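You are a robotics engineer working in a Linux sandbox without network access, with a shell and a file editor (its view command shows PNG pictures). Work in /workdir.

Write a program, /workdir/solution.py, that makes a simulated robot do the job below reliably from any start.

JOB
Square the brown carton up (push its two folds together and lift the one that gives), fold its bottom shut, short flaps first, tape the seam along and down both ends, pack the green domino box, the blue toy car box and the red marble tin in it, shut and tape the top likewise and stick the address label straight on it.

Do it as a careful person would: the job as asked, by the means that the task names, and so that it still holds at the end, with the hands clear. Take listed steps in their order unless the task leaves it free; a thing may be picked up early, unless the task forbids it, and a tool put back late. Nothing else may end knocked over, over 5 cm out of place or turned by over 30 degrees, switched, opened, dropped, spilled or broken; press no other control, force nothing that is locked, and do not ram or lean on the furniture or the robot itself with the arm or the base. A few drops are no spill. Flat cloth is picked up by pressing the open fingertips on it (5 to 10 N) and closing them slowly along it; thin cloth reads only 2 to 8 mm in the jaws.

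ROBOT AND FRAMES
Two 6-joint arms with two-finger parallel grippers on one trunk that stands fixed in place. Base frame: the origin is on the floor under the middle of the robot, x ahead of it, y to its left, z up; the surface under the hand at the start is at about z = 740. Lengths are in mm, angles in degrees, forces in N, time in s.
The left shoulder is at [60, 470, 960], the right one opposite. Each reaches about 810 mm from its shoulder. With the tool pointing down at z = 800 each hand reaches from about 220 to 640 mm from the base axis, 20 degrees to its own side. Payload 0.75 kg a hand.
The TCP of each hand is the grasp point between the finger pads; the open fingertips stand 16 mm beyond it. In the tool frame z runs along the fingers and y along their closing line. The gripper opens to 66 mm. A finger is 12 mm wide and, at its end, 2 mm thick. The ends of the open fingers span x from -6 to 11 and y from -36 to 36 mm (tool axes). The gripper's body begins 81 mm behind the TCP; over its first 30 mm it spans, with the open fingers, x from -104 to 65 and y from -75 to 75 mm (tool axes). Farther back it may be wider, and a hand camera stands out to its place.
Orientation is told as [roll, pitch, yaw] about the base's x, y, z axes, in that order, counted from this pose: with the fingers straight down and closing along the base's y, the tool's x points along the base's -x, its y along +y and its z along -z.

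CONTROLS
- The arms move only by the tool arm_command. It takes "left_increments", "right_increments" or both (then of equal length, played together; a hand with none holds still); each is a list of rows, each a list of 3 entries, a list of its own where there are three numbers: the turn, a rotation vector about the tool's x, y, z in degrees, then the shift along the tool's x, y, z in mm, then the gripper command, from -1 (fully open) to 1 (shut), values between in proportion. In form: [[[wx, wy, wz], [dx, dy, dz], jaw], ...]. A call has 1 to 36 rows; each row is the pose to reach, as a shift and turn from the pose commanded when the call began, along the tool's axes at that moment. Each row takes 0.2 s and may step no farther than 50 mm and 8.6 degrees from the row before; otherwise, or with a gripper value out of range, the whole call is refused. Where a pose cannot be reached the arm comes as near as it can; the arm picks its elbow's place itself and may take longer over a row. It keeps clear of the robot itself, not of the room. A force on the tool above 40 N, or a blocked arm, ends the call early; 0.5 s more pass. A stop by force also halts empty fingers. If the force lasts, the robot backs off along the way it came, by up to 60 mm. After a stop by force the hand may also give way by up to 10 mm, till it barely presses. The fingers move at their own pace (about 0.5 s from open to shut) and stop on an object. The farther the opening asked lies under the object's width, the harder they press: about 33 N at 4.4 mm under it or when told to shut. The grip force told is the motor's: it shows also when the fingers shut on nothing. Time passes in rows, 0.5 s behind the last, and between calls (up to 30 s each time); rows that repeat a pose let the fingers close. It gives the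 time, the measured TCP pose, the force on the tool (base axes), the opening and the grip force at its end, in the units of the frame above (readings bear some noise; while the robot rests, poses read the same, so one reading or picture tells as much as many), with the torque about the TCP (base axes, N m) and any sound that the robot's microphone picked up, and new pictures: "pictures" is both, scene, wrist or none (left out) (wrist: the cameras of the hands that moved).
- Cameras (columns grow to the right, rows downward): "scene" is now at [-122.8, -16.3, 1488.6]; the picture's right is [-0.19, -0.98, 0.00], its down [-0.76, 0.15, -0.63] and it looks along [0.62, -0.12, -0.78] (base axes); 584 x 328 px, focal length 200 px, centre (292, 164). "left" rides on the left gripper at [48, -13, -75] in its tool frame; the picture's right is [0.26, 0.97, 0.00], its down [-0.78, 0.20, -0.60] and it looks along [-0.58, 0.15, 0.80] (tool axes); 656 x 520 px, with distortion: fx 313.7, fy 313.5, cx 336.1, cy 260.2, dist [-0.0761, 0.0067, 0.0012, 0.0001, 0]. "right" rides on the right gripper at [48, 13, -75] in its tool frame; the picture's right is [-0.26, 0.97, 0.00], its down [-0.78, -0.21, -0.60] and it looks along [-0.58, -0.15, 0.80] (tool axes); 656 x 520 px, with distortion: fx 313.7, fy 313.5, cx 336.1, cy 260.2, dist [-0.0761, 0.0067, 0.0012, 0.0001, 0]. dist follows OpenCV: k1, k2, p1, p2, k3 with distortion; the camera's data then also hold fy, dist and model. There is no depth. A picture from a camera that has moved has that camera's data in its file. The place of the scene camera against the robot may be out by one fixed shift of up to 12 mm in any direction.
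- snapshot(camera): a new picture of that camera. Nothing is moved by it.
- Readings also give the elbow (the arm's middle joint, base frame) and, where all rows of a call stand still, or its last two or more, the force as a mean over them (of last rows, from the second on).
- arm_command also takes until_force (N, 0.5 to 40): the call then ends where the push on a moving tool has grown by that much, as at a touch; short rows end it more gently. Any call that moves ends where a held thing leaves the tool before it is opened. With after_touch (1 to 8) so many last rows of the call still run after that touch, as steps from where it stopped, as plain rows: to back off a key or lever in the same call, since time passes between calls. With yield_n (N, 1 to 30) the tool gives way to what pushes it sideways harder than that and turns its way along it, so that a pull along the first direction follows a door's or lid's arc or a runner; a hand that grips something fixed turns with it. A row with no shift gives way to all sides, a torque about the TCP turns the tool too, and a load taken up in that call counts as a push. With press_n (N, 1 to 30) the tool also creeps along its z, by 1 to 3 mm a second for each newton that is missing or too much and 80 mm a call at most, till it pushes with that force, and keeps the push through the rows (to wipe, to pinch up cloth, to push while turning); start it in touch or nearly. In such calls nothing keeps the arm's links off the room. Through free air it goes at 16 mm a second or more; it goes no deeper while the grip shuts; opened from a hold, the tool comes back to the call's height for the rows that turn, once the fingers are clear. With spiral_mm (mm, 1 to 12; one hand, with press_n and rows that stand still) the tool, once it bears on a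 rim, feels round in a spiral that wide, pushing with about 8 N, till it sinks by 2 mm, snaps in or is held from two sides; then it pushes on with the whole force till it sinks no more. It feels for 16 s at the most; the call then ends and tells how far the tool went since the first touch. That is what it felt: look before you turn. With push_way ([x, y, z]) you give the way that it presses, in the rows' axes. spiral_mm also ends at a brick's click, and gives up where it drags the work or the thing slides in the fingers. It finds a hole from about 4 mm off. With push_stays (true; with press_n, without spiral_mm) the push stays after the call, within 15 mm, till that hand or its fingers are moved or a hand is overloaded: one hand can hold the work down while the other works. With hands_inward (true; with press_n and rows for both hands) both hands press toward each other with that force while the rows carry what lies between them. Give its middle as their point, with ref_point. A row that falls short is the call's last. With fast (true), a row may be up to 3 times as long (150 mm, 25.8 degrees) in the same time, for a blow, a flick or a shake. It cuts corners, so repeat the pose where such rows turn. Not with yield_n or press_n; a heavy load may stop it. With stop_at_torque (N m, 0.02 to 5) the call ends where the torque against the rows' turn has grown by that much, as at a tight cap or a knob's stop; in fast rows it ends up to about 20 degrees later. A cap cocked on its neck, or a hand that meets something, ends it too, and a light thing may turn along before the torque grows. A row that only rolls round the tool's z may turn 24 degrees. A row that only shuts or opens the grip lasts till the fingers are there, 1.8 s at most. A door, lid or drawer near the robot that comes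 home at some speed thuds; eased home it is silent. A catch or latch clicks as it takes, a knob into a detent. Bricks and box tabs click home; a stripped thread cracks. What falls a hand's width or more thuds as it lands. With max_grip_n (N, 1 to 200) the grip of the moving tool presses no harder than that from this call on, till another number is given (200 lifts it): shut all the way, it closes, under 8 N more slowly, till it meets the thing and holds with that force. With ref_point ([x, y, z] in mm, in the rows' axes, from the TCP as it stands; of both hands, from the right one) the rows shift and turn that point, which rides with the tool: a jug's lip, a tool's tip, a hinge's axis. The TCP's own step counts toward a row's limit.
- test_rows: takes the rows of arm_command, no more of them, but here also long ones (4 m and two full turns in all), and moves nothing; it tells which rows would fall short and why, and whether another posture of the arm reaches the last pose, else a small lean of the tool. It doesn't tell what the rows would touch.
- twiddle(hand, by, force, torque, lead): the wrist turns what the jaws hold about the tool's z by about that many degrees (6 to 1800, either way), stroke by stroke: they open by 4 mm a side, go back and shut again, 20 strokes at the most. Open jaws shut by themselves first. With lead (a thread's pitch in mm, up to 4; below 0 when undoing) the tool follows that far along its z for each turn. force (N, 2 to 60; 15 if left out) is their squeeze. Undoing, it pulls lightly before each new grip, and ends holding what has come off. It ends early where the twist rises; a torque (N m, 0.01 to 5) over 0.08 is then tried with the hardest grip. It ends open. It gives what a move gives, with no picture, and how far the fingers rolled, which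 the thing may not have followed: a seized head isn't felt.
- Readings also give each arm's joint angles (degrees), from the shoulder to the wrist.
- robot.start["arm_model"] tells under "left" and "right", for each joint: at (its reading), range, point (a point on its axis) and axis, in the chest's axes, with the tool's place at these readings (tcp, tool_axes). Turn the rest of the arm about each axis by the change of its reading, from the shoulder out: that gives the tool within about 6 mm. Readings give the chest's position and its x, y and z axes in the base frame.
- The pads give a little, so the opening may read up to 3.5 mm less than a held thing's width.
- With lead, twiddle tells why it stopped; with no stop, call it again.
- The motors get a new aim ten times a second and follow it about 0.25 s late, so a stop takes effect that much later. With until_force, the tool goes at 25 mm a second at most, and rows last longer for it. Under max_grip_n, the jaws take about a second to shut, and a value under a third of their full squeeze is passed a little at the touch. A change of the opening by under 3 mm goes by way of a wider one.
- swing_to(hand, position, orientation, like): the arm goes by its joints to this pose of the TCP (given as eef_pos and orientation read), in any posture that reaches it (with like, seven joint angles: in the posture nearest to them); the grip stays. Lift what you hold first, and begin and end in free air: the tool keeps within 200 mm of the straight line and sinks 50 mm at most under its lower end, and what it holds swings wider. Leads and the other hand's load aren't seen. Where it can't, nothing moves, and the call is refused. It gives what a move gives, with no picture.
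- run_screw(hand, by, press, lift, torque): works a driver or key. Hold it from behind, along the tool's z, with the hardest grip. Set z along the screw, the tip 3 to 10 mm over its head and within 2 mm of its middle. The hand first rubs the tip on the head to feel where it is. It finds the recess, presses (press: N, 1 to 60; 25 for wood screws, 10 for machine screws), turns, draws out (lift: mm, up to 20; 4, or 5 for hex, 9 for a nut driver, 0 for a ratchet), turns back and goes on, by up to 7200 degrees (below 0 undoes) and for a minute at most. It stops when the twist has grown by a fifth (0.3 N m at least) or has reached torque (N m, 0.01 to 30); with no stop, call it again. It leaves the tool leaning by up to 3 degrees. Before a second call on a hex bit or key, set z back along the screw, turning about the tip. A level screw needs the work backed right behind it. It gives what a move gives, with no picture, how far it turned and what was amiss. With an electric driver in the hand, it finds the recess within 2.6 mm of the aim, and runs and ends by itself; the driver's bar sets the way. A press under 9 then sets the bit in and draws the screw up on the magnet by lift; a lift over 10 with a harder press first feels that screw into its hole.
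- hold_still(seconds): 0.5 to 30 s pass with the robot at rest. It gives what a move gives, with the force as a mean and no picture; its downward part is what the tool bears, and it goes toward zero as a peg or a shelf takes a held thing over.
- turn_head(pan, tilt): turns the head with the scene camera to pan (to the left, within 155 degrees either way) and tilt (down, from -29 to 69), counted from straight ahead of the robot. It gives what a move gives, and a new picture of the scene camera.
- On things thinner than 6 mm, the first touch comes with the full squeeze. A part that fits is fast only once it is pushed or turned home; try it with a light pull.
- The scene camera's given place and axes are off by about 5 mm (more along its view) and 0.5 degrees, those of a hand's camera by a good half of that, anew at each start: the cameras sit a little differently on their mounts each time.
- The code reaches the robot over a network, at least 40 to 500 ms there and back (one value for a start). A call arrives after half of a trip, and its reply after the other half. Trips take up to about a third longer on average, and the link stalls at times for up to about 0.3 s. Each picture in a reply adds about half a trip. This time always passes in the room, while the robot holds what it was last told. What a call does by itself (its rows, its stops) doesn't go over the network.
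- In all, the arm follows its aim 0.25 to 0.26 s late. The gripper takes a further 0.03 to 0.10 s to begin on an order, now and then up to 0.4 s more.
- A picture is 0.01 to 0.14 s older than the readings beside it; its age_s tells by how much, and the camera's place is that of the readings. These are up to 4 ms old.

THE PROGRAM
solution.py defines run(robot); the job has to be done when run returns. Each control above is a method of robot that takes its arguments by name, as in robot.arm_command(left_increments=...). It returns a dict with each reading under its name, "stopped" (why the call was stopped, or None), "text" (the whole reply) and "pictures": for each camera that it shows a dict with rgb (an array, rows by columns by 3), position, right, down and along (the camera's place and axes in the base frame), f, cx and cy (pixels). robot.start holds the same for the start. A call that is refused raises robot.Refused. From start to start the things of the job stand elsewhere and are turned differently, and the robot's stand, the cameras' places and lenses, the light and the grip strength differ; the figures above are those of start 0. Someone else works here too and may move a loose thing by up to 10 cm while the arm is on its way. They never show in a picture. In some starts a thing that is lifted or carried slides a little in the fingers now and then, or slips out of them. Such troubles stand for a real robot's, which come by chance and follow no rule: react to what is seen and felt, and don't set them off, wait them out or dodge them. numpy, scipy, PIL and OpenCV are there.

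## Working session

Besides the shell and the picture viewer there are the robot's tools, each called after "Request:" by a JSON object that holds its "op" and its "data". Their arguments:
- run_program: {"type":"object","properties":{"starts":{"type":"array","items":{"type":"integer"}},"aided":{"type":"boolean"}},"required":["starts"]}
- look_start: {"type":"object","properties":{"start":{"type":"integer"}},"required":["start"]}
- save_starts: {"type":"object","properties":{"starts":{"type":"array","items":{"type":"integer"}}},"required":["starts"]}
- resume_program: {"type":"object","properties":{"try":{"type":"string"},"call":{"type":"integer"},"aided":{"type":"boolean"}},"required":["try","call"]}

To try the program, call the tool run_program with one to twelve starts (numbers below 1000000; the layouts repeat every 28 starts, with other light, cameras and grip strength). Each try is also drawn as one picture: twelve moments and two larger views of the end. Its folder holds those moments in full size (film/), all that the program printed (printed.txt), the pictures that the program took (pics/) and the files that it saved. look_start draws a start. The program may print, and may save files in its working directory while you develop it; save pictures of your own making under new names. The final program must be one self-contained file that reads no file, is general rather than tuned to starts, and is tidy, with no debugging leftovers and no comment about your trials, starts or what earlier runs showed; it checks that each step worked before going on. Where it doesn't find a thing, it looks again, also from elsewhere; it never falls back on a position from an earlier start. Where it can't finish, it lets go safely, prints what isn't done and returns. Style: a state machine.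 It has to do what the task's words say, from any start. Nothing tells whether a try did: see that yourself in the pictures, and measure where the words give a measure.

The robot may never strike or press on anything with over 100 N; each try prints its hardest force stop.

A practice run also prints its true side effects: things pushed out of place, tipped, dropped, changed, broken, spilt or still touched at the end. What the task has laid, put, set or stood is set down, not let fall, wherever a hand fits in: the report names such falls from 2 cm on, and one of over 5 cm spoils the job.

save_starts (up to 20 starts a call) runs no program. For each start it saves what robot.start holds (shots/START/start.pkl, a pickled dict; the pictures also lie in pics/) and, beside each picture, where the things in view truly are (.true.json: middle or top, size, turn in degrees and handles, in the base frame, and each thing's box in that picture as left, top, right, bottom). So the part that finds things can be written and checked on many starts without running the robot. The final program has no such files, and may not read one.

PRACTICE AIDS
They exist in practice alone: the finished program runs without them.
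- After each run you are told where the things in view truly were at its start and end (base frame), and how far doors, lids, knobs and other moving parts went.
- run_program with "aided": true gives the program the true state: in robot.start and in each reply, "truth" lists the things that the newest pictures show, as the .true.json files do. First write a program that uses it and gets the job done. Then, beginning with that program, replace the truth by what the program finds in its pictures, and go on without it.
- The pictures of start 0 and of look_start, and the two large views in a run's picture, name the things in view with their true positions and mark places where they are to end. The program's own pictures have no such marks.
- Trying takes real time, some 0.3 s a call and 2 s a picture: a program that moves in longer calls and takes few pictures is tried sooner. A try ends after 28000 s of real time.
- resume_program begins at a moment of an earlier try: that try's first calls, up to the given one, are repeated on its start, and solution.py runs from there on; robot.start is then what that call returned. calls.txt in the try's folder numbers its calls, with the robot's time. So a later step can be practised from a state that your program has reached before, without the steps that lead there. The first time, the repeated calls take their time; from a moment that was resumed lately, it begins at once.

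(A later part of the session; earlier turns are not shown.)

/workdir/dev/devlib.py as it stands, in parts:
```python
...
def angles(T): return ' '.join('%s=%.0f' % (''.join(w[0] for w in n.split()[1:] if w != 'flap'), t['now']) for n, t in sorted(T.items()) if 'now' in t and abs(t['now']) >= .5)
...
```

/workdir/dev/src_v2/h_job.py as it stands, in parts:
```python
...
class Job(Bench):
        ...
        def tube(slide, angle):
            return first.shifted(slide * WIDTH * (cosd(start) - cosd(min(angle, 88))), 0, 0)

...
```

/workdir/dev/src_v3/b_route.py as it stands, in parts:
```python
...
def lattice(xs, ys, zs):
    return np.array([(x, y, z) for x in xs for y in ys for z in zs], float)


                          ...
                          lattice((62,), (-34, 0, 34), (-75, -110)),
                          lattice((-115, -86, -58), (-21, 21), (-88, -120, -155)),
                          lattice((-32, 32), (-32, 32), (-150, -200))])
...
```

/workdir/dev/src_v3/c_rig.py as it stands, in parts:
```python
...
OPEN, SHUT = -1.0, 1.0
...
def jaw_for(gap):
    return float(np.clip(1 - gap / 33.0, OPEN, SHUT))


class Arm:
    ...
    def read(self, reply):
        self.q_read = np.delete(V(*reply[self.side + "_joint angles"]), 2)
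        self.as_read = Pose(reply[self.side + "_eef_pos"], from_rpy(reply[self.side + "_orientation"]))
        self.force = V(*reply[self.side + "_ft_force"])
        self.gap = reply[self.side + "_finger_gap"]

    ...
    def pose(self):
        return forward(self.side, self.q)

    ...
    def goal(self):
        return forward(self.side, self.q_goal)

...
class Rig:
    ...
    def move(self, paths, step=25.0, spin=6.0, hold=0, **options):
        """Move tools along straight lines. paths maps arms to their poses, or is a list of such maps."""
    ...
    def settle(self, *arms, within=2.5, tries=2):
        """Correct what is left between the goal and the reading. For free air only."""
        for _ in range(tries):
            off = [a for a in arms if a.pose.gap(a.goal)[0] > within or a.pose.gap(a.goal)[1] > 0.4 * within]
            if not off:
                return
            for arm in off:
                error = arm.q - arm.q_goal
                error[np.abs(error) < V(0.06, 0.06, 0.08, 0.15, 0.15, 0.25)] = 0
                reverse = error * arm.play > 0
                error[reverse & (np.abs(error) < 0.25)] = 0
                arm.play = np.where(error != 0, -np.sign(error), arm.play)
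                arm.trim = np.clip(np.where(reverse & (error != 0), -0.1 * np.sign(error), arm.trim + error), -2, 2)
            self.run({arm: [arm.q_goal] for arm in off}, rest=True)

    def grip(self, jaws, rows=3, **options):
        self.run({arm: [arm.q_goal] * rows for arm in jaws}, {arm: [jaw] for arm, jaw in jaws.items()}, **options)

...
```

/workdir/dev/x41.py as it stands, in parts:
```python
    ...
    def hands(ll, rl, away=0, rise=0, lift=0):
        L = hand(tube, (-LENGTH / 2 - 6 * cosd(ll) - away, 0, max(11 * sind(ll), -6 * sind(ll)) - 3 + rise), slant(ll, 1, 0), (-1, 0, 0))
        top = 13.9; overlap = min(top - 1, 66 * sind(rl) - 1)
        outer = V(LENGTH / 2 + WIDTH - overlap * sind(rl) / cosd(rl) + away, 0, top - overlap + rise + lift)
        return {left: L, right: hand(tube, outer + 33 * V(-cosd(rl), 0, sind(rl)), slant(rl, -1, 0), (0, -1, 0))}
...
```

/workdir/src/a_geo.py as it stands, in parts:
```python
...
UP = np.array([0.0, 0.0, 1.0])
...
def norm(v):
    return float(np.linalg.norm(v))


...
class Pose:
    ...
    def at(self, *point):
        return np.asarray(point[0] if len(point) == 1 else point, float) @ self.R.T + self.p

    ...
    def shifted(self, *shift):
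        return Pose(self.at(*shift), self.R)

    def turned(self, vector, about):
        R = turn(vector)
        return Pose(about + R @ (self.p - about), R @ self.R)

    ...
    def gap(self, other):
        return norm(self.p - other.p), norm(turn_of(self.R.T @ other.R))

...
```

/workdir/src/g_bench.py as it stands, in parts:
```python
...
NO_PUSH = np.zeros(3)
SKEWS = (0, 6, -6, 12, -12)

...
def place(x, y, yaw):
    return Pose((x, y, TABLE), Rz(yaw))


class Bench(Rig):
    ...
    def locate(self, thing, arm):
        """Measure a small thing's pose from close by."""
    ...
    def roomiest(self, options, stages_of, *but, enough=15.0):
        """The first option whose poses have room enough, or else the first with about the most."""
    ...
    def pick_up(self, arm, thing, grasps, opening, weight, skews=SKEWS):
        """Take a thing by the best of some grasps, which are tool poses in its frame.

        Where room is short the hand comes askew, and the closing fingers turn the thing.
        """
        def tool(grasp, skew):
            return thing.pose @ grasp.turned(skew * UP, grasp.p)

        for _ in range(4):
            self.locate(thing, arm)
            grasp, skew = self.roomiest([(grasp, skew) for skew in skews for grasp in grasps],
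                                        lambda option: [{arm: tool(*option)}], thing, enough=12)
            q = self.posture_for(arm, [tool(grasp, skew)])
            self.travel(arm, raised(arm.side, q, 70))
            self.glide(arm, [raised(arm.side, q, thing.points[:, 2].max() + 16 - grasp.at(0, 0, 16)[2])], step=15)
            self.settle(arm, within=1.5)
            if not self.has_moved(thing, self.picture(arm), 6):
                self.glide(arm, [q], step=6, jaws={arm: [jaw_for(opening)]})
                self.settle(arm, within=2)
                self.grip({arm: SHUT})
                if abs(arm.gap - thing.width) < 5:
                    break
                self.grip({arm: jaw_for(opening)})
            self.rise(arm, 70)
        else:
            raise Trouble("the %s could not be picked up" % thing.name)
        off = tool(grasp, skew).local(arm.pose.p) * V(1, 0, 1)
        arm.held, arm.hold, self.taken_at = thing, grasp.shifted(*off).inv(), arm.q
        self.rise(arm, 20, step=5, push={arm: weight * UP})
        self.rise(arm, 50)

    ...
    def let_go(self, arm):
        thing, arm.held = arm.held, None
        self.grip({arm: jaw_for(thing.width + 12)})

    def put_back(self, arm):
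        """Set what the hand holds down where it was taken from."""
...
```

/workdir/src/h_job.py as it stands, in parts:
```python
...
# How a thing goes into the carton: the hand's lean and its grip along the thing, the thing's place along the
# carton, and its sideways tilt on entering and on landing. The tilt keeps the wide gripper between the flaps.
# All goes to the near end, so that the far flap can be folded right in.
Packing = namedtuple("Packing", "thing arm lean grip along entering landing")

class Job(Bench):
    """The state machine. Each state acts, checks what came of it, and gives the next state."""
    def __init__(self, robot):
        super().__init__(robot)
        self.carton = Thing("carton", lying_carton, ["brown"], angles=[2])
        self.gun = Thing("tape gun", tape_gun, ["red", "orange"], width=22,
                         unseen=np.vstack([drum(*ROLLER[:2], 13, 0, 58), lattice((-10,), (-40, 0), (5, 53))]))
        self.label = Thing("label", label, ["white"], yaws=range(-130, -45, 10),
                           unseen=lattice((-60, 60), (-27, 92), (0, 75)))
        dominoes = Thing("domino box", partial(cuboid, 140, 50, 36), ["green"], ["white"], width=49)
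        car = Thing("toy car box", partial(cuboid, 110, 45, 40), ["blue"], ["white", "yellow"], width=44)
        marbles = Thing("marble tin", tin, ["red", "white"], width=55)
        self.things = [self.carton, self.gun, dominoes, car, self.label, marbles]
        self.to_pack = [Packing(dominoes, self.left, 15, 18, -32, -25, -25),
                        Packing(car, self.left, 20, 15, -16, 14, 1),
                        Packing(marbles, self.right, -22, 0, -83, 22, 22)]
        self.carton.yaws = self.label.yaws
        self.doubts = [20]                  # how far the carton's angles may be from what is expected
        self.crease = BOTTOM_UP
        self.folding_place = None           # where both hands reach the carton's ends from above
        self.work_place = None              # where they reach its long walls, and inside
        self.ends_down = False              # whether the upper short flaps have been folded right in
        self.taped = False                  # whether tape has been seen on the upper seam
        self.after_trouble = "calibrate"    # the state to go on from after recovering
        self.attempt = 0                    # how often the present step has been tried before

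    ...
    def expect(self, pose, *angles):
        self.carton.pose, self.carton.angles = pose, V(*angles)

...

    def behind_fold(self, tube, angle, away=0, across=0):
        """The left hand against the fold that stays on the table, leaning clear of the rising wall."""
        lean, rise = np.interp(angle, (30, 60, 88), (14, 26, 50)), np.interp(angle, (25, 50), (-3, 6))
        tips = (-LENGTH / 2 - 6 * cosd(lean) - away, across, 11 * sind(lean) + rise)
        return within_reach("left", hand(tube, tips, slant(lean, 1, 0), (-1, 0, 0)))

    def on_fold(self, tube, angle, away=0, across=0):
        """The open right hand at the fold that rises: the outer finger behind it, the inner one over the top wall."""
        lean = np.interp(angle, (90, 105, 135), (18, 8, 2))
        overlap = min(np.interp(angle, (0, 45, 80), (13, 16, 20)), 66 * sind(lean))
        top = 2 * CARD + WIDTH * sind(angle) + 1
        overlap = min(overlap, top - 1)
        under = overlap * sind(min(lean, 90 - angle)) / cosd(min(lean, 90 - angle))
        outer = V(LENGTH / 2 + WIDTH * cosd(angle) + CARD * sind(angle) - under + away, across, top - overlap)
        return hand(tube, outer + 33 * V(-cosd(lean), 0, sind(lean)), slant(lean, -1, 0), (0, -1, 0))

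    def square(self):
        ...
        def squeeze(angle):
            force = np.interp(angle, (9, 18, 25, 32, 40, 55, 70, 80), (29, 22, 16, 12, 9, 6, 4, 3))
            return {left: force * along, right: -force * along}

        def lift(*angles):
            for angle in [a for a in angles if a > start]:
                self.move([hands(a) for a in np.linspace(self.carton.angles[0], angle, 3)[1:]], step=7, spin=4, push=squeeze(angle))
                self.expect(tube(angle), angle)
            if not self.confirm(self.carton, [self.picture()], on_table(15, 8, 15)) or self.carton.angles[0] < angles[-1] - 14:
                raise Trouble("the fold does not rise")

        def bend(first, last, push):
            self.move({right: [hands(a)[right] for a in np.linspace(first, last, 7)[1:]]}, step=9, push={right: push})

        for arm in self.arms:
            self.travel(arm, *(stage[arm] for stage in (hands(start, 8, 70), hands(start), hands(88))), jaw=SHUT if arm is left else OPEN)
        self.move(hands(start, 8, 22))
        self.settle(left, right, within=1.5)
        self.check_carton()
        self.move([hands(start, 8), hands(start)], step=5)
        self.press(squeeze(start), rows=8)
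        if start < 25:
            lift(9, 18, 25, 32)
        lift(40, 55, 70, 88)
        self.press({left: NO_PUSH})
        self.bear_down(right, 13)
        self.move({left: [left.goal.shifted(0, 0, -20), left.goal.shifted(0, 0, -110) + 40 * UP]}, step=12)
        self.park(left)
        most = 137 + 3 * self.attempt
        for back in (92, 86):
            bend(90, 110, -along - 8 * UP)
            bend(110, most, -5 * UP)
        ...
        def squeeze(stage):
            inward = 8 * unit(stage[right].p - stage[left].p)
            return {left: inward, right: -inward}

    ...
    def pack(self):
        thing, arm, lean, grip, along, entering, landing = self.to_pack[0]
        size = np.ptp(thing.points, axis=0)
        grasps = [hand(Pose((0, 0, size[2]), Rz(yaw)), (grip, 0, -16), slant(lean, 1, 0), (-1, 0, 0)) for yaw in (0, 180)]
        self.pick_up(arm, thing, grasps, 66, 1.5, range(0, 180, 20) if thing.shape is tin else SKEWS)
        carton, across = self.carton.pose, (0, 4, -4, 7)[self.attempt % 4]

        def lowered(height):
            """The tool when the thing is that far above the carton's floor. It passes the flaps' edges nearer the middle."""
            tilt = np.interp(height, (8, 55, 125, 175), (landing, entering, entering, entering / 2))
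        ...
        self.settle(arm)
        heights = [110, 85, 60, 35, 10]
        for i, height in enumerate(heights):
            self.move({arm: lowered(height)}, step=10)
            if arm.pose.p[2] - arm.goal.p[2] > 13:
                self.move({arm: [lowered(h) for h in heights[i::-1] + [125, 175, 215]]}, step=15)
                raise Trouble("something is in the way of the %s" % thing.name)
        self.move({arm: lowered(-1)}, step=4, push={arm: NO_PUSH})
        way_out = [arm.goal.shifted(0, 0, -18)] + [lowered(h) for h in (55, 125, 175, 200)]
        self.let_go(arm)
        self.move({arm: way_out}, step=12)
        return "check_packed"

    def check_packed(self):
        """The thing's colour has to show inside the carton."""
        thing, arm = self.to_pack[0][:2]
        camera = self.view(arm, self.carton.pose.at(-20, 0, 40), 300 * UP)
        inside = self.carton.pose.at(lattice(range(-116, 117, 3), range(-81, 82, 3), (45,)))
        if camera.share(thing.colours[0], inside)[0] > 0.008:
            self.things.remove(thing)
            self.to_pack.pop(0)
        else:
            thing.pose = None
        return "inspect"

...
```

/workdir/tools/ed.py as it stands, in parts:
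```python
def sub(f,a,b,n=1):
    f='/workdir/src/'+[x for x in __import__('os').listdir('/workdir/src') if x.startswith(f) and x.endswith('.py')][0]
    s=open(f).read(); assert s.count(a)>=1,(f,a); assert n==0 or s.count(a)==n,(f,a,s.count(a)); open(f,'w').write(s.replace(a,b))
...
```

```bash
cd /workdir && cat src/a_geo.py src/e_calib.py; cat tools/b3.py; cat tools/log; cat tools/ed.py
```

```text
import re
from collections import Counter, namedtuple
from contextlib import suppress
from functools import cached_property, partial

import numpy as np
import cv2
from scipy.linalg import block_diag
from scipy.sparse import coo_matrix
from scipy.sparse.csgraph import connected_components, shortest_path
from scipy.spatial import ConvexHull
from scipy.spatial.transform import Rotation

# ---------------------------------------------------------------- geometry

TABLE = 740.0
UP = np.array([0.0, 0.0, 1.0])
TOOL_DOWN = np.diag([-1.0, 1.0, -1.0])


def V(*values):
    return np.array(values, float)


def norm(v):
    return float(np.linalg.norm(v))


def unit(v):
    return np.asarray(v, float) / norm(v)


def wrap(angle, period=360.0):
    return (angle + period / 2) % period - period / 2


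def sind(angle):
    return np.sin(np.radians(angle))


def cosd(angle):
    return np.cos(np.radians(angle))


def heading(v):
    return float(np.degrees(np.arctan2(v[1], v[0])))


def Rx(a):
    c, s = cosd(a), sind(a)
    return np.array([[1, 0, 0], [0, c, -s], [0, s, c]])


def Ry(a):
    c, s = cosd(a), sind(a)
    return np.array([[c, 0, s], [0, 1, 0], [-s, 0, c]])


def Rz(a):
    c, s = cosd(a), sind(a)
    return np.array([[c, -s, 0], [s, c, 0], [0, 0, 1]])


def turn(vector):
    """Rotation matrix of a rotation vector in degrees."""
    return cv2.Rodrigues(np.radians(np.asarray(vector, float)))[0]


def turn_of(R):
    """Rotation vector, in degrees, of a rotation matrix."""
    return Rotation.from_matrix(R).as_rotvec(degrees=True)


def from_rpy(angles):
    return Rz(angles[2]) @ Ry(angles[1]) @ Rx(angles[0]) @ TOOL_DOWN


def to_rpy(R):
    return Rotation.from_matrix(R @ TOOL_DOWN).as_euler("xyz", degrees=True)


def axes(z, x=None, y=None):
    """Axes with the given z, and with x or y as near as can be to the given one."""
    z = unit(z)
    if x is not None:
        y = np.cross(z, x)
    x = unit(np.cross(y, z))
    return np.column_stack([x, np.cross(z, x), z])


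class Pose:
    """A rigid frame. pose @ other chains frames; pose.at(...) maps points out of it."""

    def __init__(self, p, R=None):
        self.p = np.array(p, float)
        self.R = np.eye(3) if R is None else np.array(R, float)

    def __matmul__(self, other):
        return Pose(self.p + self.R @ other.p, self.R @ other.R)

    def __add__(self, shift):
        return Pose(self.p + shift, self.R)

    def __sub__(self, shift):
        return Pose(self.p - shift, self.R)

    def inv(self):
        return Pose(-self.R.T @ self.p, self.R.T)

    def at(self, *point):
        return np.asarray(point[0] if len(point) == 1 else point, float) @ self.R.T + self.p

    def local(self, points):
        return (np.asarray(points, float) - self.p) @ self.R

    def shifted(self, *shift):
        return Pose(self.at(*shift), self.R)

    def turned(self, vector, about):
        R = turn(vector)
        return Pose(about + R @ (self.p - about), R @ self.R)

    def blend(self, other, t):
        return Pose(self.p + t * (other.p - self.p), self.R @ turn(t * turn_of(self.R.T @ other.R)))

    def gap(self, other):
        return norm(self.p - other.p), norm(turn_of(self.R.T @ other.R))

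    @property
    def yaw(self):
        return heading(self.R[:, 0])


class Trouble(Exception):
    """A step that did not work out."""


# ---------------------------------------------------------------- arm kinematics

SHOULDER = {"left": V(60, 470, 960), "right": V(60, -470, 960)}
BASE = {side: Pose(point) for side, point in SHOULDER.items()}      # where calibration finds the shoulders to be
SIDE = {"left": 1.0, "right": -1.0}
UPPER_ARM, ELBOW_KINK, FOREARM, HAND = 305.94, 11.31, 300.0, 199.8
JOINT_LOW = V(-175, -104, 2, -175, -105, -175)
JOINT_HIGH = V(175, 70, 178, 175, 126, 175)


def links(side, q, base=None):
    """Elbow, wrist centre and tool pose at the given joint angles, with the arm on its true base or another."""
    s, base = -SIDE[side], base or BASE[side]
    waist = base.R @ Rz(s * q[0])
    elbow = base.p + UPPER_ARM * (waist @ Ry(q[1] + ELBOW_KINK))[:, 2]
    forearm = waist @ Ry(q[1] + q[2])
    wrist = elbow + FOREARM * forearm[:, 2]
    R = forearm @ Rz(s * q[3]) @ Ry(q[4]) @ Rz(s * q[5])
    return elbow, wrist, Pose(wrist + HAND * R[:, 2], R)


def forward(side, q, base=None):
    return links(side, q, base)[2]


def levers(side, q):
    """How elbow, wrist and TCP move with each joint, in metres a radian: [joint, point, axis]."""
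    def points(angles):
        elbow, wrist, tool = links(side, angles)
        return np.array([elbow, wrist, tool.p])
    return (np.array([points(q + 0.01 * row) for row in np.eye(6)]) - points(q)) / np.radians(10)


def postures(side, pose):
    """The two sets of joint angles that give a tool pose (none if it is too far)."""
    s, pose = -SIDE[side], BASE[side].inv() @ pose
    w = pose.p - HAND * pose.R[:, 2]
    d = norm(w)
    if not 60 < d < UPPER_ARM + FOREARM - 0.3:
        return []
    lean = np.degrees(np.arctan2(np.hypot(w[0], w[1]), w[2]))
    q2 = lean - ELBOW_KINK - np.degrees(np.arccos((UPPER_ARM**2 + d * d - FOREARM**2) / (2 * UPPER_ARM * d)))
    q3 = lean - q2 + np.degrees(np.arccos((FOREARM**2 + d * d - UPPER_ARM**2) / (2 * FOREARM * d)))
    M = (Rz(heading(w)) @ Ry(q2 + q3)).T @ pose.R
    q4, q6 = heading(M[:, 2]), heading([-M[2, 0], M[2, 1]])
    q5 = np.degrees(np.arccos(np.clip(M[2, 2], -1, 1)))
    return [V(s * heading(w), q2, q3, s * wrap(q4 + flip), sign * q5, s * wrap(q6 + flip))
            for flip, sign in ((0, 1), (180, -1))]


def nearest_posture(side, pose, near):
    options = [near + wrap(q - near) for q in postures(side, pose)]
    return min(options, key=lambda q: norm(q - near)) if options else None


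def within_reach(side, pose, reach=588.0):
    """The pose, leant about the fingertips toward the shoulder as far as the reach demands."""
    tips = pose.at(0, 0, 16)
    for _ in range(40):
        wrist = pose.at(0, 0, -HAND)
        if norm(wrist - SHOULDER[side]) <= reach:
            break
        pose = pose.turned(unit(np.cross(wrist - tips, SHOULDER[side] - tips)), tips)
    return pose


def raised(side, q, rise):
    """Joint angles that put the TCP higher without use of the wrist, which may be near its dead point."""
    target, q = forward(side, q).p + rise * UP, np.array(q)
    for _ in range(3):
        q[:3] += np.degrees(np.linalg.solve(levers(side, q)[:3, 2].T, (target - forward(side, q).p) / 1000))
    return q


def slack(q):
    """Degrees left to the nearest joint limit; a nearly straight elbow counts as one."""
    return float(min(np.min(q - JOINT_LOW), np.min(JOINT_HIGH - q), q[2] - 22))

# ---------------------------------------------------------------- calibrating arms and cameras

CALIBRATION_VIEWS = [V(-14, -15, 111, 65, 81, 25), V(10, 32, 102, 93, 75, -43), V(32, 37, 60, 44, 60, 85),
                     V(73, 46, 51, -33, 72, 42), V(60, 60, 39, -63, 100, -4), V(76, 57, 48, -85, 101, -94),
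                     V(68, 41, 61, -49, 42, -146), V(73, 0, 148, -111, 58, 36), V(30, -15, 125, -12, 23, -106)]
View = namedtuple("View", "camera arm q")


def nudged(pose, change):
    """A pose turned (degrees) about its origin and shifted, both along its parent's axes."""
    return Pose(pose.p + change[3:], turn(change[:3]) @ pose.R)


def features(camera):
    """Directions and descriptors of a picture's distinctive spots."""
    grey = cv2.cvtColor(camera.rgb, cv2.COLOR_RGB2GRAY)
    spots, looks = cv2.SIFT_create(contrastThreshold=0.012, enable_precise_upscale=True).detectAndCompute(grey, camera.clear)
    if len(spots) < 2:
        return np.zeros((2, 2)), np.zeros((2, 128), np.float32)
    places = (np.array([spot.pt for spot in spots]) - camera.centre) / camera.f
    return places, np.sqrt(looks / looks.sum(1, keepdims=True)).astype(np.float32)


def sightings(views):
    """Spots that several views share, as arrays of view number, spot number and lens-free place."""
    found = [features(v.camera) for v in views]
    first = np.cumsum([0] + [len(places) for places, _ in found])
    pairs = [np.zeros((2, 0), int)]
    for i, (places, looks) in enumerate(found):
        for j, (others, other_looks) in enumerate(found[:i]):
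            matches = cv2.BFMatcher().knnMatch(looks, other_looks, k=2)
            sure = np.array([(a.queryIdx, a.trainIdx) for a, b in matches if a.distance < 0.75 * b.distance])
            if len(sure) >= 12:
                E, fits = cv2.findEssentialMat(places[sure[:, 0]], others[sure[:, 1]], np.eye(3), cv2.USAC_MAGSAC, 0.999, 0.003)
                if E is not None and fits.sum() >= 10:
                    pairs.append((sure[fits[:, 0] > 0] + first[[i, j]]).T)
    pairs = np.hstack(pairs)
    spot = connected_components(coo_matrix((np.ones(pairs.shape[1]), pairs), (first[-1],) * 2), directed=False)[1]
    view = np.repeat(np.arange(len(views)), np.diff(first))
    seen = np.zeros((spot.max() + 1, len(views)), int)
    np.add.at(seen, (spot, view), 1)
    keep = (seen[spot, view] == 1) & ((seen == 1).sum(1) >= 3)[spot]
    return view[keep], np.unique(spot[keep], return_inverse=True)[1], np.vstack([places for places, _ in found])[keep]


def summed(index, values, count):
    total = np.zeros((count,) + values.shape[1:])
    np.add.at(total, index, values)
    return total


def adjust_bundle(rig, views):
    """Bundle adjustment: joint offsets, camera mounts and arm bases that make all the views agree.

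    The unknowns are eighteen for each arm, and six for each view that take up what else is amiss.
    Gives, for each view, the number of spots that fit.
    """
    view, spot, place = sightings(views)
    count, spots = len(views), spot.max() + 1
    spread = np.concatenate([V(1.5, 1, 1, 3, 3, 3, 0.3, 0.3, 0.3, 2.5, 2.5, 2.5, 0.4, 0.4, 0.01, 3, 3, 3)] * 2
                            + [np.repeat((0.05, 0.3) if v.arm else (0.6, 8.0), 3) for v in views])

    def poses(x):
        result = []
        for v, own in zip(views, x[36:].reshape(-1, 6)):
            pose = v.camera.pose
            if v.arm:
                joints, mount, base = x[:36].reshape(2, 3, 6)[rig.arms.index(v.arm)]
                pose = forward(v.arm.side, v.q + joints, nudged(BASE[v.arm.side], base)) @ nudged(v.arm.mount, mount)
            result.append(nudged(pose, own))
        return np.array([pose.R for pose in result]), np.array([pose.p for pose in result])

    x = np.zeros(len(spread))
    R, P = poses(x)
    effect = np.dstack([np.hstack([Rotation.from_matrix(R2 @ R.transpose(0, 2, 1)).as_rotvec(), P2 - P]) / 0.01
                        for R2, P2 in map(poses, 0.01 * np.eye(len(x)))]).reshape(6 * count, -1)
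    rays = np.einsum("nij,nj->ni", R[view], np.column_stack([place, np.ones(len(place))]))
    across = np.eye(3) - rays[:, :, None] * rays[:, None] / (rays**2).sum(1)[:, None, None]
    X = np.linalg.solve(summed(spot, across, spots) + 1e-3 * np.eye(3),
                        summed(spot, across @ P[view, :, None], spots) + 1e-3 * V(600, 0, TABLE)[:, None])[..., 0]
    focal = np.array([v.camera.f if v.arm else v.camera.f / 2 for v in views])[view]
    for scale in (40, 30, 20, 10, 6, 4, 3, 2, 1.5, 1, 1, 0.7, 0.7, 0.7, 0.7, 0.7):
        R, P = poses(x)
        offset = X[spot] - P[view]
        local = np.einsum("nji,nj->ni", R[view], offset)
        depth = np.maximum(local[:, 2:], 40)
        error = (local[:, :2] / depth - place) * focal[:, None]
        weight = (local[:, 2] > 40) * 4 / (1 + (error**2).sum(1) / scale**2) ** (1 if scale > 2 else 2)
        by_spot = (np.eye(2, 3) - (local[:, :2] / depth)[:, :, None] * UP) @ R[view].transpose(0, 2, 1) * (focal / depth[:, 0])[:, None, None]
        slope = np.dstack([np.cross(by_spot, offset[:, None]), -by_spot, by_spot, error])
        normal = weight[:, None, None] * slope.transpose(0, 2, 1) @ slope
        of_view, of_spot = summed(view, normal[:, :6], count), summed(spot, normal[:, 6:9], spots)
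        inverse = np.linalg.inv(of_spot[:, :, 6:9] + 1e-4 * np.eye(3))
        link = np.zeros((spots, count, 6, 3))
        link[spot, view] = normal[:, :6, 6:9]
        link = link.reshape(spots, 6 * count, 3)
        carried = np.hstack(link @ inverse)
        matrix = block_diag(*of_view[:, :, :6]) - carried @ np.hstack(link).T
        pull = of_view[:, :, 9].ravel() - carried @ of_spot[:, :, 9].ravel()
        step = -np.linalg.solve(effect.T @ matrix @ effect + np.diag(spread**-2), effect.T @ pull + x / spread**2)
        X -= np.einsum("pab,pb->pa", inverse, of_spot[:, :, 9] + (effect @ step) @ link)
        x += step
    for v, rotation, position in zip(views, *poses(x)):
        if v.arm is None:
            rig.head = Pose(position, rotation) @ v.camera.pose.inv() @ rig.head
        v.camera.pose = Pose(position, rotation)
    for arm, (joints, mount, base) in zip(rig.arms, x[:36].reshape(2, 3, 6)):
        arm.offsets, arm.q_goal, arm.mount = arm.offsets + joints, arm.q_goal + joints, nudged(arm.mount, mount)
        BASE[arm.side] = nudged(BASE[arm.side], base)
    return np.bincount(view, np.linalg.norm(error, axis=1) < 1, count)


def table_heights(cameras):
    """Points of the bare table, each found as the height at which the pictures agree about its grain."""
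    greys = [np.log(cv2.cvtColor(camera.rgb, cv2.COLOR_RGB2GRAY) + np.float32(8)) for camera in cameras]
    grains = [np.clip(cv2.GaussianBlur(grey, None, 1) - cv2.GaussianBlur(grey, None, 4), -0.04, 0.04) for grey in greys]
    rises = np.arange(-12.0, 12.1)
    stack = lattice(np.linspace(-30, 30, 31), np.linspace(-30, 30, 31), rises).reshape(-1, len(rises), 3).transpose(1, 0, 2)
    points = []
    for middle in lattice(range(280, 720, 60), range(-580, 440, 60), (TABLE,)):
        patches = []
        for camera, grain in zip(cameras, grains):
            seen = camera.pixels_at(middle + stack[len(rises) // 2])
            if len(seen[0]) == stack.shape[1] and norm(camera.pose.p - middle) < 650:
                tints = np.log(camera.rgb[seen] + 3.0) - camera.table_colour
                if np.mean((np.ptp(tints, axis=1) < 0.15) & (np.abs(tints[:, 1]) < 0.5)) > 0.95:
                    patch = cv2.remap(grain, camera.project(middle + stack).astype(np.float32), None, cv2.INTER_LINEAR)
                    patches.append(patch / (np.linalg.norm(patch, axis=1, keepdims=True) + 1e-6))
        if len(patches) >= 2:
            likeness = ((np.sum(patches, axis=0) ** 2).sum(1) / len(patches) - 1) / (len(patches) - 1)
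            best = likeness.argmax()
            if 3 < best < len(rises) - 4 and likeness[best] > max(0.3, 0.06 + max(likeness[best - 4], likeness[best + 4])):
                points.append(middle + UP * rises[best])
    return np.array(points).reshape(-1, 3)


def level(rig, cameras):
    """Tilt and raise all that is calibrated, so that the table comes out level and at its known height."""
    middle, points = V(450, -80, TABLE), table_heights(cameras)
    terms, heights = np.column_stack([points[:, :2] - middle[:2], np.ones(len(points))]), points[:, 2] - TABLE
    plane = np.zeros(3)
    for scale in (8, 4, 2, 1.5, 1.5):
        weighted = terms.T / (1 + ((heights - terms @ plane) / scale) ** 2)
        plane = np.linalg.solve(weighted @ terms + np.diag(V(0.003, 0.003, 2) ** -2), weighted @ heights)
    correction = ORIGIN.turned(np.degrees(V(-plane[1], plane[0], 0)), middle) - UP * plane[2]
    rig.head = correction @ rig.head
    for side in BASE:
        BASE[side] = correction @ BASE[side]
    for camera in cameras:
        camera.pose = correction @ camera.pose
import warnings; warnings.simplefilter('ignore')
import glob, json, os, sys, time
exec(compile(''.join(open(f).read() for f in sorted(glob.glob('/workdir/src/[a-y]_*.py')))+open('/workdir/dev/hx.py').read().replace('\nfit = ','\n#').replace('def fit(thing','def fit_logged(thing'),'all','exec'))
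from PIL import Image
def save(im,name='a'): Image.fromarray(np.clip(im,0,255).astype(np.uint8)).save(f'/workdir/view/{name}.png')
def start(s): return pickle.load(open(f'/workdir/shots/{s}/start.pkl','rb'))
def outline(im,mask,col=(0,255,255)):
    cv2.drawContours(im,cv2.findContours(mask.astype(np.uint8),cv2.RETR_LIST,cv2.CHAIN_APPROX_NONE)[0],-1,col,1); return im
def sheet(ims,cols,sc=1,name='a'):
    ims=[cv2.resize(np.asarray(i,np.uint8),None,fx=sc,fy=sc,interpolation=cv2.INTER_AREA) for i in ims]; h=max(i.shape[0] for i in ims); w=max(i.shape[1] for i in ims)
    W=np.zeros((h*((len(ims)+cols-1)//cols),w*cols,3),np.uint8)
    for k,i in enumerate(ims): W[k//cols*h:k//cols*h+i.shape[0],k%cols*w:k%cols*w+i.shape[1]]=i
    save(W,name)
def classes(c):
    C=c.colours; im=np.zeros(c.rgb.shape)+70*C['lit'][...,None]
    for k,col in (('brown',(200,160,90)),('orange',(255,110,0)),('red',(255,0,60)),('green',(0,220,0)),('blue',(0,80,255)),('yellow',(255,255,0)),('white',(255,255,255))): im+=(V(*col)-im)*C[k][...,None]
    return (im*(.3+.7*c.clear[...,None])).astype(np.uint8)
def seg(im,cam,a,b,col=(0,255,255),S=1):
    P=np.linspace(a,b,12); P=P[cam.pose.local(P)[:,2]>20]
    if len(P)>1: cv2.polylines(im,[np.round(((cam.project(P)+.5)*S-.5)*16).astype(np.int32)],False,col,1,cv2.LINE_AA,4)
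def gam(im,g=.7): return (255*(im/255.)**g).astype(np.uint8)
def rundir(r): return '/workdir/runs/'+r.replace('/','_start') if '/' in r else glob.glob('/workdir/runs/%s*'%r)[0]
class Run:
    def __init__(s,r):
        s.d=rundir(r); s.__dict__.update(pickle.load(open(s.d+'/dev.pk','rb'))); s.T={t['n']:t for t in s.trace}; s.use()
        s.files=dict(zip(sorted(s.pics),sorted(f for f in glob.glob(s.d+'/pics/*.png') if '/000_' not in f)))
    def use(s): BASE.update({k:Pose(*v) for k,v in s.base.items()})
    def cam(s,n):
        m=s.pics[n]; d=json.load(open(s.files[n][:-3]+'json')); assert m['name'] in s.files[n],(n,s.files[n]); d['rgb']=np.array(Image.open(s.files[n]).convert('RGB'))
        c=Camera(d,Pose(m['p'],m['R']),m['hands'],m['table']); c.n=n; return c
    def state(s,n): return loads(s.hist[n])
def show(R,a,b,frame=None,sides=('left','right'),pt=(0,0,16)):
    """tips (read | goal) in the carton's frame as believed at call a"""
    F=frame or Pose(*R.T[a]['things']['carton'][:2])
    for n in range(a,b+1):
        t=R.T[n]; out='%d %3.0f %-22s'%(n,t['t'],t['where'][t['where'].index(':')+1:][:22])
        for s in sides:
            A=t['arms'][s]; f=lambda v:' '.join('%4.0f'%x for x in v)
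            p=F.local(forward(s,A['q']).at(*pt)); out+=' |%s d%s F%s g%2.0f'%(f(p),f(p-F.local(forward(s,A['goal']).at(*pt))),f(F.R.T@A['force']),A['gap'])
        print(out)
def tru(R,n,F=None):
    SEEN.clear(); SEEN.update({t['name']:t for t in R.T[n]['truth'] or []}); return carton_truth()
def showt(R,a,b,frame=None,sides=('left','right'),pt=(0,0,16)):
    F=frame or Pose(*R.T[a]['things']['carton'][:2])
    for n in range(a,b+1):
        t=R.T[n]; out='%d %s'%(n,t['where'][t['where'].index(':')+1:][:11])
        for s in sides:
            A=t['arms'][s]; f=lambda v:' '.join('%.0f'%x for x in np.round(v)+0.)
            p=F.local(forward(s,A['q']).at(*pt)); out+=' |%s d %s F %s'%(f(p),f(p-F.local(forward(s,A['goal']).at(*pt))),f(F.R.T@A['force']))+(' g%.0f'%A['gap'] if .6<A['gap']<64 else '')
        print(out,'|',re.sub(r' rw=\d+| bw=\d+|\.0(?= )| yaw|tilt ','',re.sub(' +',' ',tru(R,n))))
def fitview(R,n,k=0,which='after'):
    f=[f for f in R.fits if f['n']==n][k]; t=loads(f[which]); out=[]
    for p in f['pics']:
        c=R.cam(p); im=outline(gam(c.rgb),c.silhouette(t.parts())); cv2.putText(im,str(p),(5,30),0,1,(255,0,0),2); out.append(im[30:550,250:906] if im.shape[1]>700 else im)
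    return out
def showroll(R,a,b):
    S=R.state(a); F=S['job']['carton'].pose; hold=S['job']['right'].hold; top=S['job']['crease']+1.75
    for n in range(a+1,b+1):
        t=R.T[n]; A=t['arms']['right']; f=lambda v:' '.join('%.0f'%x for x in np.round(v)+0.)
        G=F.inv()@forward('right',A['q'])@hold; p=G.at(ROLLER); g=(F.inv()@forward('right',A['goal'])@hold).at(ROLLER)
        T={x['name']:x for x in t['truth'] or []}; tg=T.get('red tape gun'); c=T.get('brown carton')
        print(n,t['where'][t['where'].index(':')+1:][:9],f(p-V(0,0,top)),'d',f(p-g),'F',f(F.R.T@A['force']),'pitch %.0f'%np.degrees(np.arctan2(-G.R[2,0],G.R[0,0])),'g%.1f'%A['gap'],*(['gun err',f(F.local(tg['centre'])-G.at(0,0,29))] if tg else []),*(['c',f(F.local(c['centre'])),c['yaw']] if c else []),*t['extra'])
def gun_axes(t):
    """true axes of the gun from its centre, handle, yaw and tilt"""
    from scipy.optimize import least_squares
    def f(v,R0):
        R=turn(v)@R0; return np.r_[(R@V(-93,-19,0)-(V(*t['handles'][0])-t['centre']))/3, wrap(heading(R[:,0])-t['yaw'])*np.hypot(*R[:2,0]), np.degrees(np.arccos(R[2,2]))-t['tilt']]
    return lambda R0: turn(least_squares(f,np.zeros(3),args=(R0,)).x)@R0
def showgun(R,a,b):
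    S=R.state(a); F=S['job']['carton'].pose; hold=S['job']['right'].hold
    for n in range(a+1,b+1):
        t=R.T[n]; A=t['arms']['right']; T={x['name']:x for x in t['truth'] or []}; tg=T.get('red tape gun')
        if not tg: continue
        G=forward('right',A['q'])@hold; Gg=forward('right',A['goal'])@hold; Rt=gun_axes(tg)(G.R)
        ax=lambda M:'%5.1f %5.1f'%(wrap(heading(M[:,2])+90,180),np.degrees(np.arcsin(M[2,2])))
        w=[wrap(heading(x['axis'])+90,180) for k,x in T.items() if 'left' in k and 'flap' in k]
        print(n,t['where'][t['where'].index(':')+1:][:9],'roller normal/tilt: goal',ax(Gg.R),'read',ax(G.R),'true',ax(Rt),'in hand',turn_of(G.R.T@Rt).round(1),'wall',np.round(w[:1],1),*t['extra'])
def true_carton(R,n):
    """true frame of the standing carton (x near to far) at call n"""
    T={x['name']:x for x in R.T[n]['truth'] or []}; c=T.get('brown carton')
    if not c: return None
    b=R.T[n]['things']['carton']; by=Pose(*b[:2]).yaw; yaw=by+wrap(c['yaw']-by,180); F=Pose(V(*c['centre'][:2],740),Rz(yaw))
    return F.shifted(0,86.75,0)
#!/bin/bash
# log RUN [starts..]: condensed logs (good fits left out)
r=$1; shift; date +%T
for d in $(if [ $# = 0 ]; then ls -d /workdir/runs/${r}_*; else for s in $@; do echo /workdir/runs/${r}_start$s; done; fi); do echo "-- ${d##*/}"
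grep -v '^ *$' $d/printed.txt | python3 -c "
import sys,re
for l in sys.stdin:
    l=l.rstrip(); m=re.search(r'(confirm|has_moved) .* q([-\d.]+) s([\d.]+) d \[([^\]]*)\] \[([^\]]*)\]',l)
    if m and float(m[2])>.72 and max(abs(int(x)) for x in m[4].split())<9 and max(abs(int(x)) for x in m[5].split())<5: continue
    if '== calibrate' in l or '== survey' in l: continue
    l=re.sub(r' \(the readings are.*|; the commanded pose.*| rw=\d+| bw=\d+|\.0(?= )| tilt 9?0(?= )| yaw','',l); print(re.sub(r' +',' ',l).replace('[ ','[').replace('| truth','|')[:${W:-170}])
"; done
def sub(f,a,b,n=1):
    f='/workdir/src/'+[x for x in __import__('os').listdir('/workdir/src') if x.startswith(f) and x.endswith('.py')][0]
    s=open(f).read(); assert s.count(a)>=1,(f,a); assert n==0 or s.count(a)==n,(f,a,s.count(a)); open(f,'w').write(s.replace(a,b))
def cut(f,a,b,new=''):
    f='/workdir/src/'+[x for x in __import__('os').listdir('/workdir/src') if x.startswith(f) and x.endswith('.py')][0]
    s=open(f).read(); assert s.count(a)==1,(a,s.count(a)); i=s.index(a); j=s.index(b,i+1) if b else len(s); open(f,'w').write(s[:i]+new+s[j:])
```

```bash
cd /workdir && cp -r src dev/src_v4 && cat > /tmp/e.py <<'EOF'
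exec(open('/workdir/tools/ed.py').read())
# 1. square
sub('h_', '''    def behind_fold(self, tube, angle, away=0, across=0):''', '''    def behind_fold(self, tube, angle, away=0, across=0, rock=0):''')
sub('h_', '''lean, rise = np.interp(angle, (30, 60, 88), (14, 26, 50)), np.interp(angle, (25, 50), (-3, 6))''', '''lean, rise = np.interp(angle, (30, 60, 88), (14, 26, 50)) + rock, np.interp(angle, (25, 50), (-3, 6))''')
sub('h_', '''lean = np.interp(angle, (90, 105, 135), (18, 8, 2))''', '''lean = np.interp(angle, (0, 25, 90, 105, 135), (24, 18, 18, 8, 2))''')
sub('h_', '''            return {left: force * along, right: -force * along}
''', '''            return {left: force * along - np.interp(angle, (25, 40), (7, 0)) * UP, right: -force * along}
''')
sub('h_', '''self.carton.angles[0] < angles[-1] - 14:
''', '''self.carton.angles[0] < angles[-1] - 14:
                self.move([hands(a) for a in np.linspace(angles[-1], start, 8)], step=10, push=squeeze(55))
                self.move([hands(start, 10), hands(start, 10, 40)], step=10, push={left: NO_PUSH, right: NO_PUSH})
                self.expect(first, start)
''')
sub('h_', '''        if start < 25:
            lift(9, 18, 25, 32)
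''', '''        if start < 6:
            self.move(hands(6), step=6)
            self.move({left: [self.behind_fold(tube(6), 6, 0, spots[left], rock) for rock in (-2.5, 2.5, 0)]}, spin=1)
            self.expect(tube(6), 6)
        if start < 25:
            lift(9, 18, 25, 32)
''')
# 2. motor box, blocked picks
sub('b_', '''lattice((-115, -86, -58), (-21, 21), (-88, -120, -155)),''', '''lattice((-119, -99, -79, -58), (-21, 0, 21), np.linspace(-88, -155, 5)),''')
sub('g_', '''SKEWS = (0, 6, -6, 12, -12)''', '''SKEWS = (0, 6, -6, 12, -12, 18, -18)''')
sub('c_', '''            off = [a for a in arms if a.pose.gap(a.goal)[0] > within or a.pose.gap(a.goal)[1] > 0.4 * within]
''', '''            off = [a for a in arms if max(np.divide(a.pose.gap(a.goal), (1, 0.4))) > within and not a.blocked]
''')
sub('c_', '''    @property
    def load(self):''', '''    @property
    def blocked(self):
        """Whether the hand feels more force than friction and the wanted push account for."""
        return norm(self.force + self.push) > 17

    @property
    def load(self):''')
sub('g_', '''        for _ in range(4):
            self.locate(thing, arm)
            grasp, skew = self.roomiest([(grasp, skew) for skew in skews for grasp in grasps],
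                                        lambda option: [{arm: tool(*option)}], thing, enough=12)
''', '''        options = [(grasp, skew) for skew in skews for grasp in grasps]
        for _ in range(4):
            self.locate(thing, arm)
            grasp, skew = self.roomiest(options, lambda option: [{arm: tool(*option)}], thing, enough=12)
''')
sub('g_', '''                self.grip({arm: SHUT})
                if abs(arm.gap - thing.width) < 5:
                    break
                self.grip({arm: jaw_for(opening)})
''', '''                if arm.blocked:
                    options.remove((grasp, skew))
                else:
                    self.grip({arm: SHUT})
                    if abs(arm.gap - thing.width) < 5:
                        break
                    self.grip({arm: jaw_for(opening)})
''')
# 3. put back
sub('g_', '''        thing, arm.held = arm.held, None
        self.grip({arm: jaw_for(thing.width + 12)})
''', '''        thing, arm.held = arm.held, None
        thing.pose = place(*thing.pose.p[:2], thing.pose.yaw)
        self.grip({arm: jaw_for(thing.width + 12)})
''')
# 5. packing
sub('h_', '''# carton, and its sideways tilt on entering and on landing. The tilt keeps the wide gripper between the flaps.
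''', '''# carton, and its sideways tilt on entering, landing and leaving. The tilt keeps the wide gripper between the flaps.
''')
sub('h_', '"thing arm lean grip along entering landing")', '"thing arm lean grip along entering landing leaving")')
sub('h_', '-32, -25, -25),', '-32, -25, -25, -31),')
sub('h_', '15, -16, 14, 1),', '15, -12, 14, 3, 6),')
sub('h_', '0, -83, 22, 22)]', '0, -88, 24, 24, 27)]')
sub('h_', 'along, entering, landing = self.to_pack[0]', 'along, entering, landing, leaving = self.to_pack[0]')
sub('h_', '''        way_out = [arm.goal.shifted(0, 0, -18)] + [lowered(h) for h in (55, 125, 175, 200)]
''', '''        aside = arm.goal.turned((leaving - landing) * carton.R[:, 0], arm.goal.at(0, 0, -86))
        way_out = [aside, aside.shifted(0, 0, -18)] + [lowered(h) for h in (55, 125, 175, 200)]
''')
sub('h_', 'inside)[0] > 0.008', 'inside)[0] > 0.003')
EOF
python3 /tmp/e.py && cat > dev/xp.py <<'EOF'

def patch(job):
    new = {p.thing.name: p for p in Job(job.robot).to_pack}
    job.to_pack = [new[p[0].name]._replace(thing=p[0], arm=p[1]) for p in job.to_pack]
EOF
cat tools/dry.py | head -70; python3 - <<'EOF'
exec(open('/workdir/tools/b3.py').read())
EOF
```

```text
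"""kinematic dry run on the saved layouts: dry.py [starts] """
import warnings; warnings.simplefilter('ignore')
import os; os.environ['OMP_NUM_THREADS']=os.environ['OPENBLAS_NUM_THREADS']='1'
import glob, sys, json, pickle, traceback
for _f in ['']: exec(compile(''.join(open(f).read() for f in sorted(glob.glob('/workdir/src/[a-y]_*.py'))), 'all', 'exec'))
np.set_printoptions(precision=0, suppress=True, linewidth=200)
def truth0(s):
    T={}
    for c in ['left','right','scene']:
        for t in json.load(open(f'/workdir/shots/{s}/pics/000_{c}.true.json'))['things']: T[t['name']]=t
    return T
NAMES={'carton':'brown carton','tape gun':'red tape gun','label':'address label','domino box':'green domino box','toy car box':'blue toy car box','marble tin':'red marble tin'}
class Fake:
    Refused = RuntimeError
    def __init__(s, n):
        s.start = pickle.load(open(f'/workdir/shots/{n}/start.pkl','rb')); s.calls=0; s.rows=0; s.pics=0
        s.q = {h: np.delete(V(*s.start[h+'_joint angles']),2) for h in SIDE}; s.gap={h:66. for h in SIDE}
    def reply(s):
        r = dict(stopped=None, text='heard: rip'); s.calls+=1
        for h in SIDE:
            P = forward(h, s.q[h])
            r.update({h + '_joint angles': np.insert(s.q[h], 2, 0), h + '_eef_pos': P.p, h + '_orientation': to_rpy(P.R), h + '_ft_force': [0, 0, 20], h + '_finger_gap': s.gap[h]})
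        return r
    def __getattr__(s, n): return lambda **k: s.reply()
class Cam:
    def share(s,*a,**k): return 1.0,1.0
CACHE={}; EDGES=json.load(open('/workdir/tools/edges.json')); table_edge=lambda c:EDGES[str(CUR['s'])]
STAT={}; CUR={}; EXTRA=json.load(open('/workdir/tools/extra.json'))
def stack():
    f=sys._getframe(2); out=[]
    while f:
        out.append(f); f=f.f_back
        if f and f.f_code.co_name=='work': return out[::-1]
    return []
def note(job, arm, qs):
    st=stack(); name=st[0].f_code.co_name+('' if job.crease==BOTTOM_UP else '^')+(str(len(job.to_pack)) if st[0].f_code.co_name=='pack' else '')
    busy=[f.f_locals.get('thing') for f in st]+([job.label] if 'label' in name else [])+([job.gun] if name.startswith('tape') and any(f.f_code.co_name=='put_back' for f in st) else [])
    travel=any(f.f_code.co_name=='travel' for f in st)
    for q in qs:
        e,w,tool=links(arm.side,q); P=tool.at(np.vstack([hand_points(arm.gap),arm.load])); F=np.linspace(e,w,6)
        def cl(parts):
            key=b''.join(p.tobytes() for p in parts)
            if key not in CACHE: CACHE[key]=Solids(parts)
            return min(CACHE[key].distance(P).min(),CACHE[key].distance(F).min()-40)
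        o=job.other(arm); O=links(o.side,o.q_goal)[2].at(np.vstack([hand_points(o.gap),o.load]))
        vals={'q5':abs(q[4]) if not travel else 99,'slack':slack(q),'stand':cl(FURNITURE[1:2]),'card':cl(job.fences[-1:] or FURNITURE[1:]),'arms':np.linalg.norm(P[:,None]-O,axis=2).min()}
        if P[:,2].min()<850:
          for t in job.standing(job.carton,*busy): vals[t.name]=cl(t.room_taken())
        for k,v in vals.items():
            key=(name,arm.side[0],k)
            if v<STAT.get(key,(1e9,))[0]: STAT[key]=(v,CUR['s'],st[0].f_lineno)
            if v<LIM.get(k,10): CUR.setdefault('bad',{}).setdefault(key,set()).add(CUR['s'])
LIM={'q5':10,'slack':3,'stand':12,'arms':20}
_send=Rig.send; _swing=Rig.swing
def send(self, rows, options):
    for arm,r in rows.items():
        self.robot.q[arm.side]=r[-1].q; g=33*(1-r[-1].jaw)
        t=[f.f_locals.get('thing') for f in stack() if f.f_code.co_name=='pick_up']
        self.robot.gap[arm.side]=max(g,arm.held.width if arm.held else t[0].width if t else 0)
    n=len(r); self.robot.rows+=n; old={a:a.q_goal for a in rows}
    for i in range(n-1,-1,-3):
        for a in rows: a.q_goal=rows[a][i].q
        for a in rows: note(self,a,[rows[a][i].q])
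    return _send(self, rows, options)
def swing(self, arm, q, *a): self.robot.q[arm.side]=q; return _swing(self, arm, q, *a)
def picture(self, arm=None): self.robot.pics+=1; return Cam()
Rig.send=send; Rig.swing=swing; Rig.picture=picture
def fit(thing,*a,**k): thing.pose=thing.pose+0; return Match(1.,1.)
def search(thing,*a,**k):
    if 'level' in k: thing.pose=CUR['job'].carton.pose+105*UP; return Match(1.,1.)
```

```bash
cd /workdir && sed -i "s/'_ft_force': \[0, 0, 20\]/'_ft_force': [0, 0, 10]/" tools/dry.py && time python3 tools/dry.py 7 14 6 2 2>&1 | tail -40
```

```text
14 calls 297 rows 3212 pics 80 time 1070 cpu 33
6 calls 295 rows 3158 pics 80 time 1057 cpu 25
7 calls 291 rows 3125 pics 80 time 1047 cpu 34
2 calls 293 rows 3169 pics 80 time 1058 cpu 26
tape r arms 17@6 17@14 17@7 17@2 (4) | roll(-50, height, 85, -3, -10)
tape l arms 17@6 17@14 17@7 17@2 (4) | roll(-50, height, 85, -3, -10)
tape^ r arms 17@7 17@2 17@6 17@14 (4) | roll(-50, height, 85, -3, -10)
tape^ l arms 17@7 17@2 17@6 17@14 (4) | roll(-50, height, 85, -3, -10)
square l domino box -9@14 1@6 (2) | self.move([hands(start, 8), hands(start)], step=5)
pack^3 l label 0@6 (1) | self.pick_up(arm, thing, grasps, 66, 1.5, range(0, 180, 20) 
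fetch_gun r marble tin 10@2 (1) | self.pick_up(self.right, self.gun, [hand(ORIGIN, (-28, -17, 
tape r marble tin 9@2 (1) | self.put_back(right)
real	1m3.359s
user	1m58.602s
sys	0m1.167s
```

```bash
cd /workdir && tools/mk
```

```text
built 01:04:26
```

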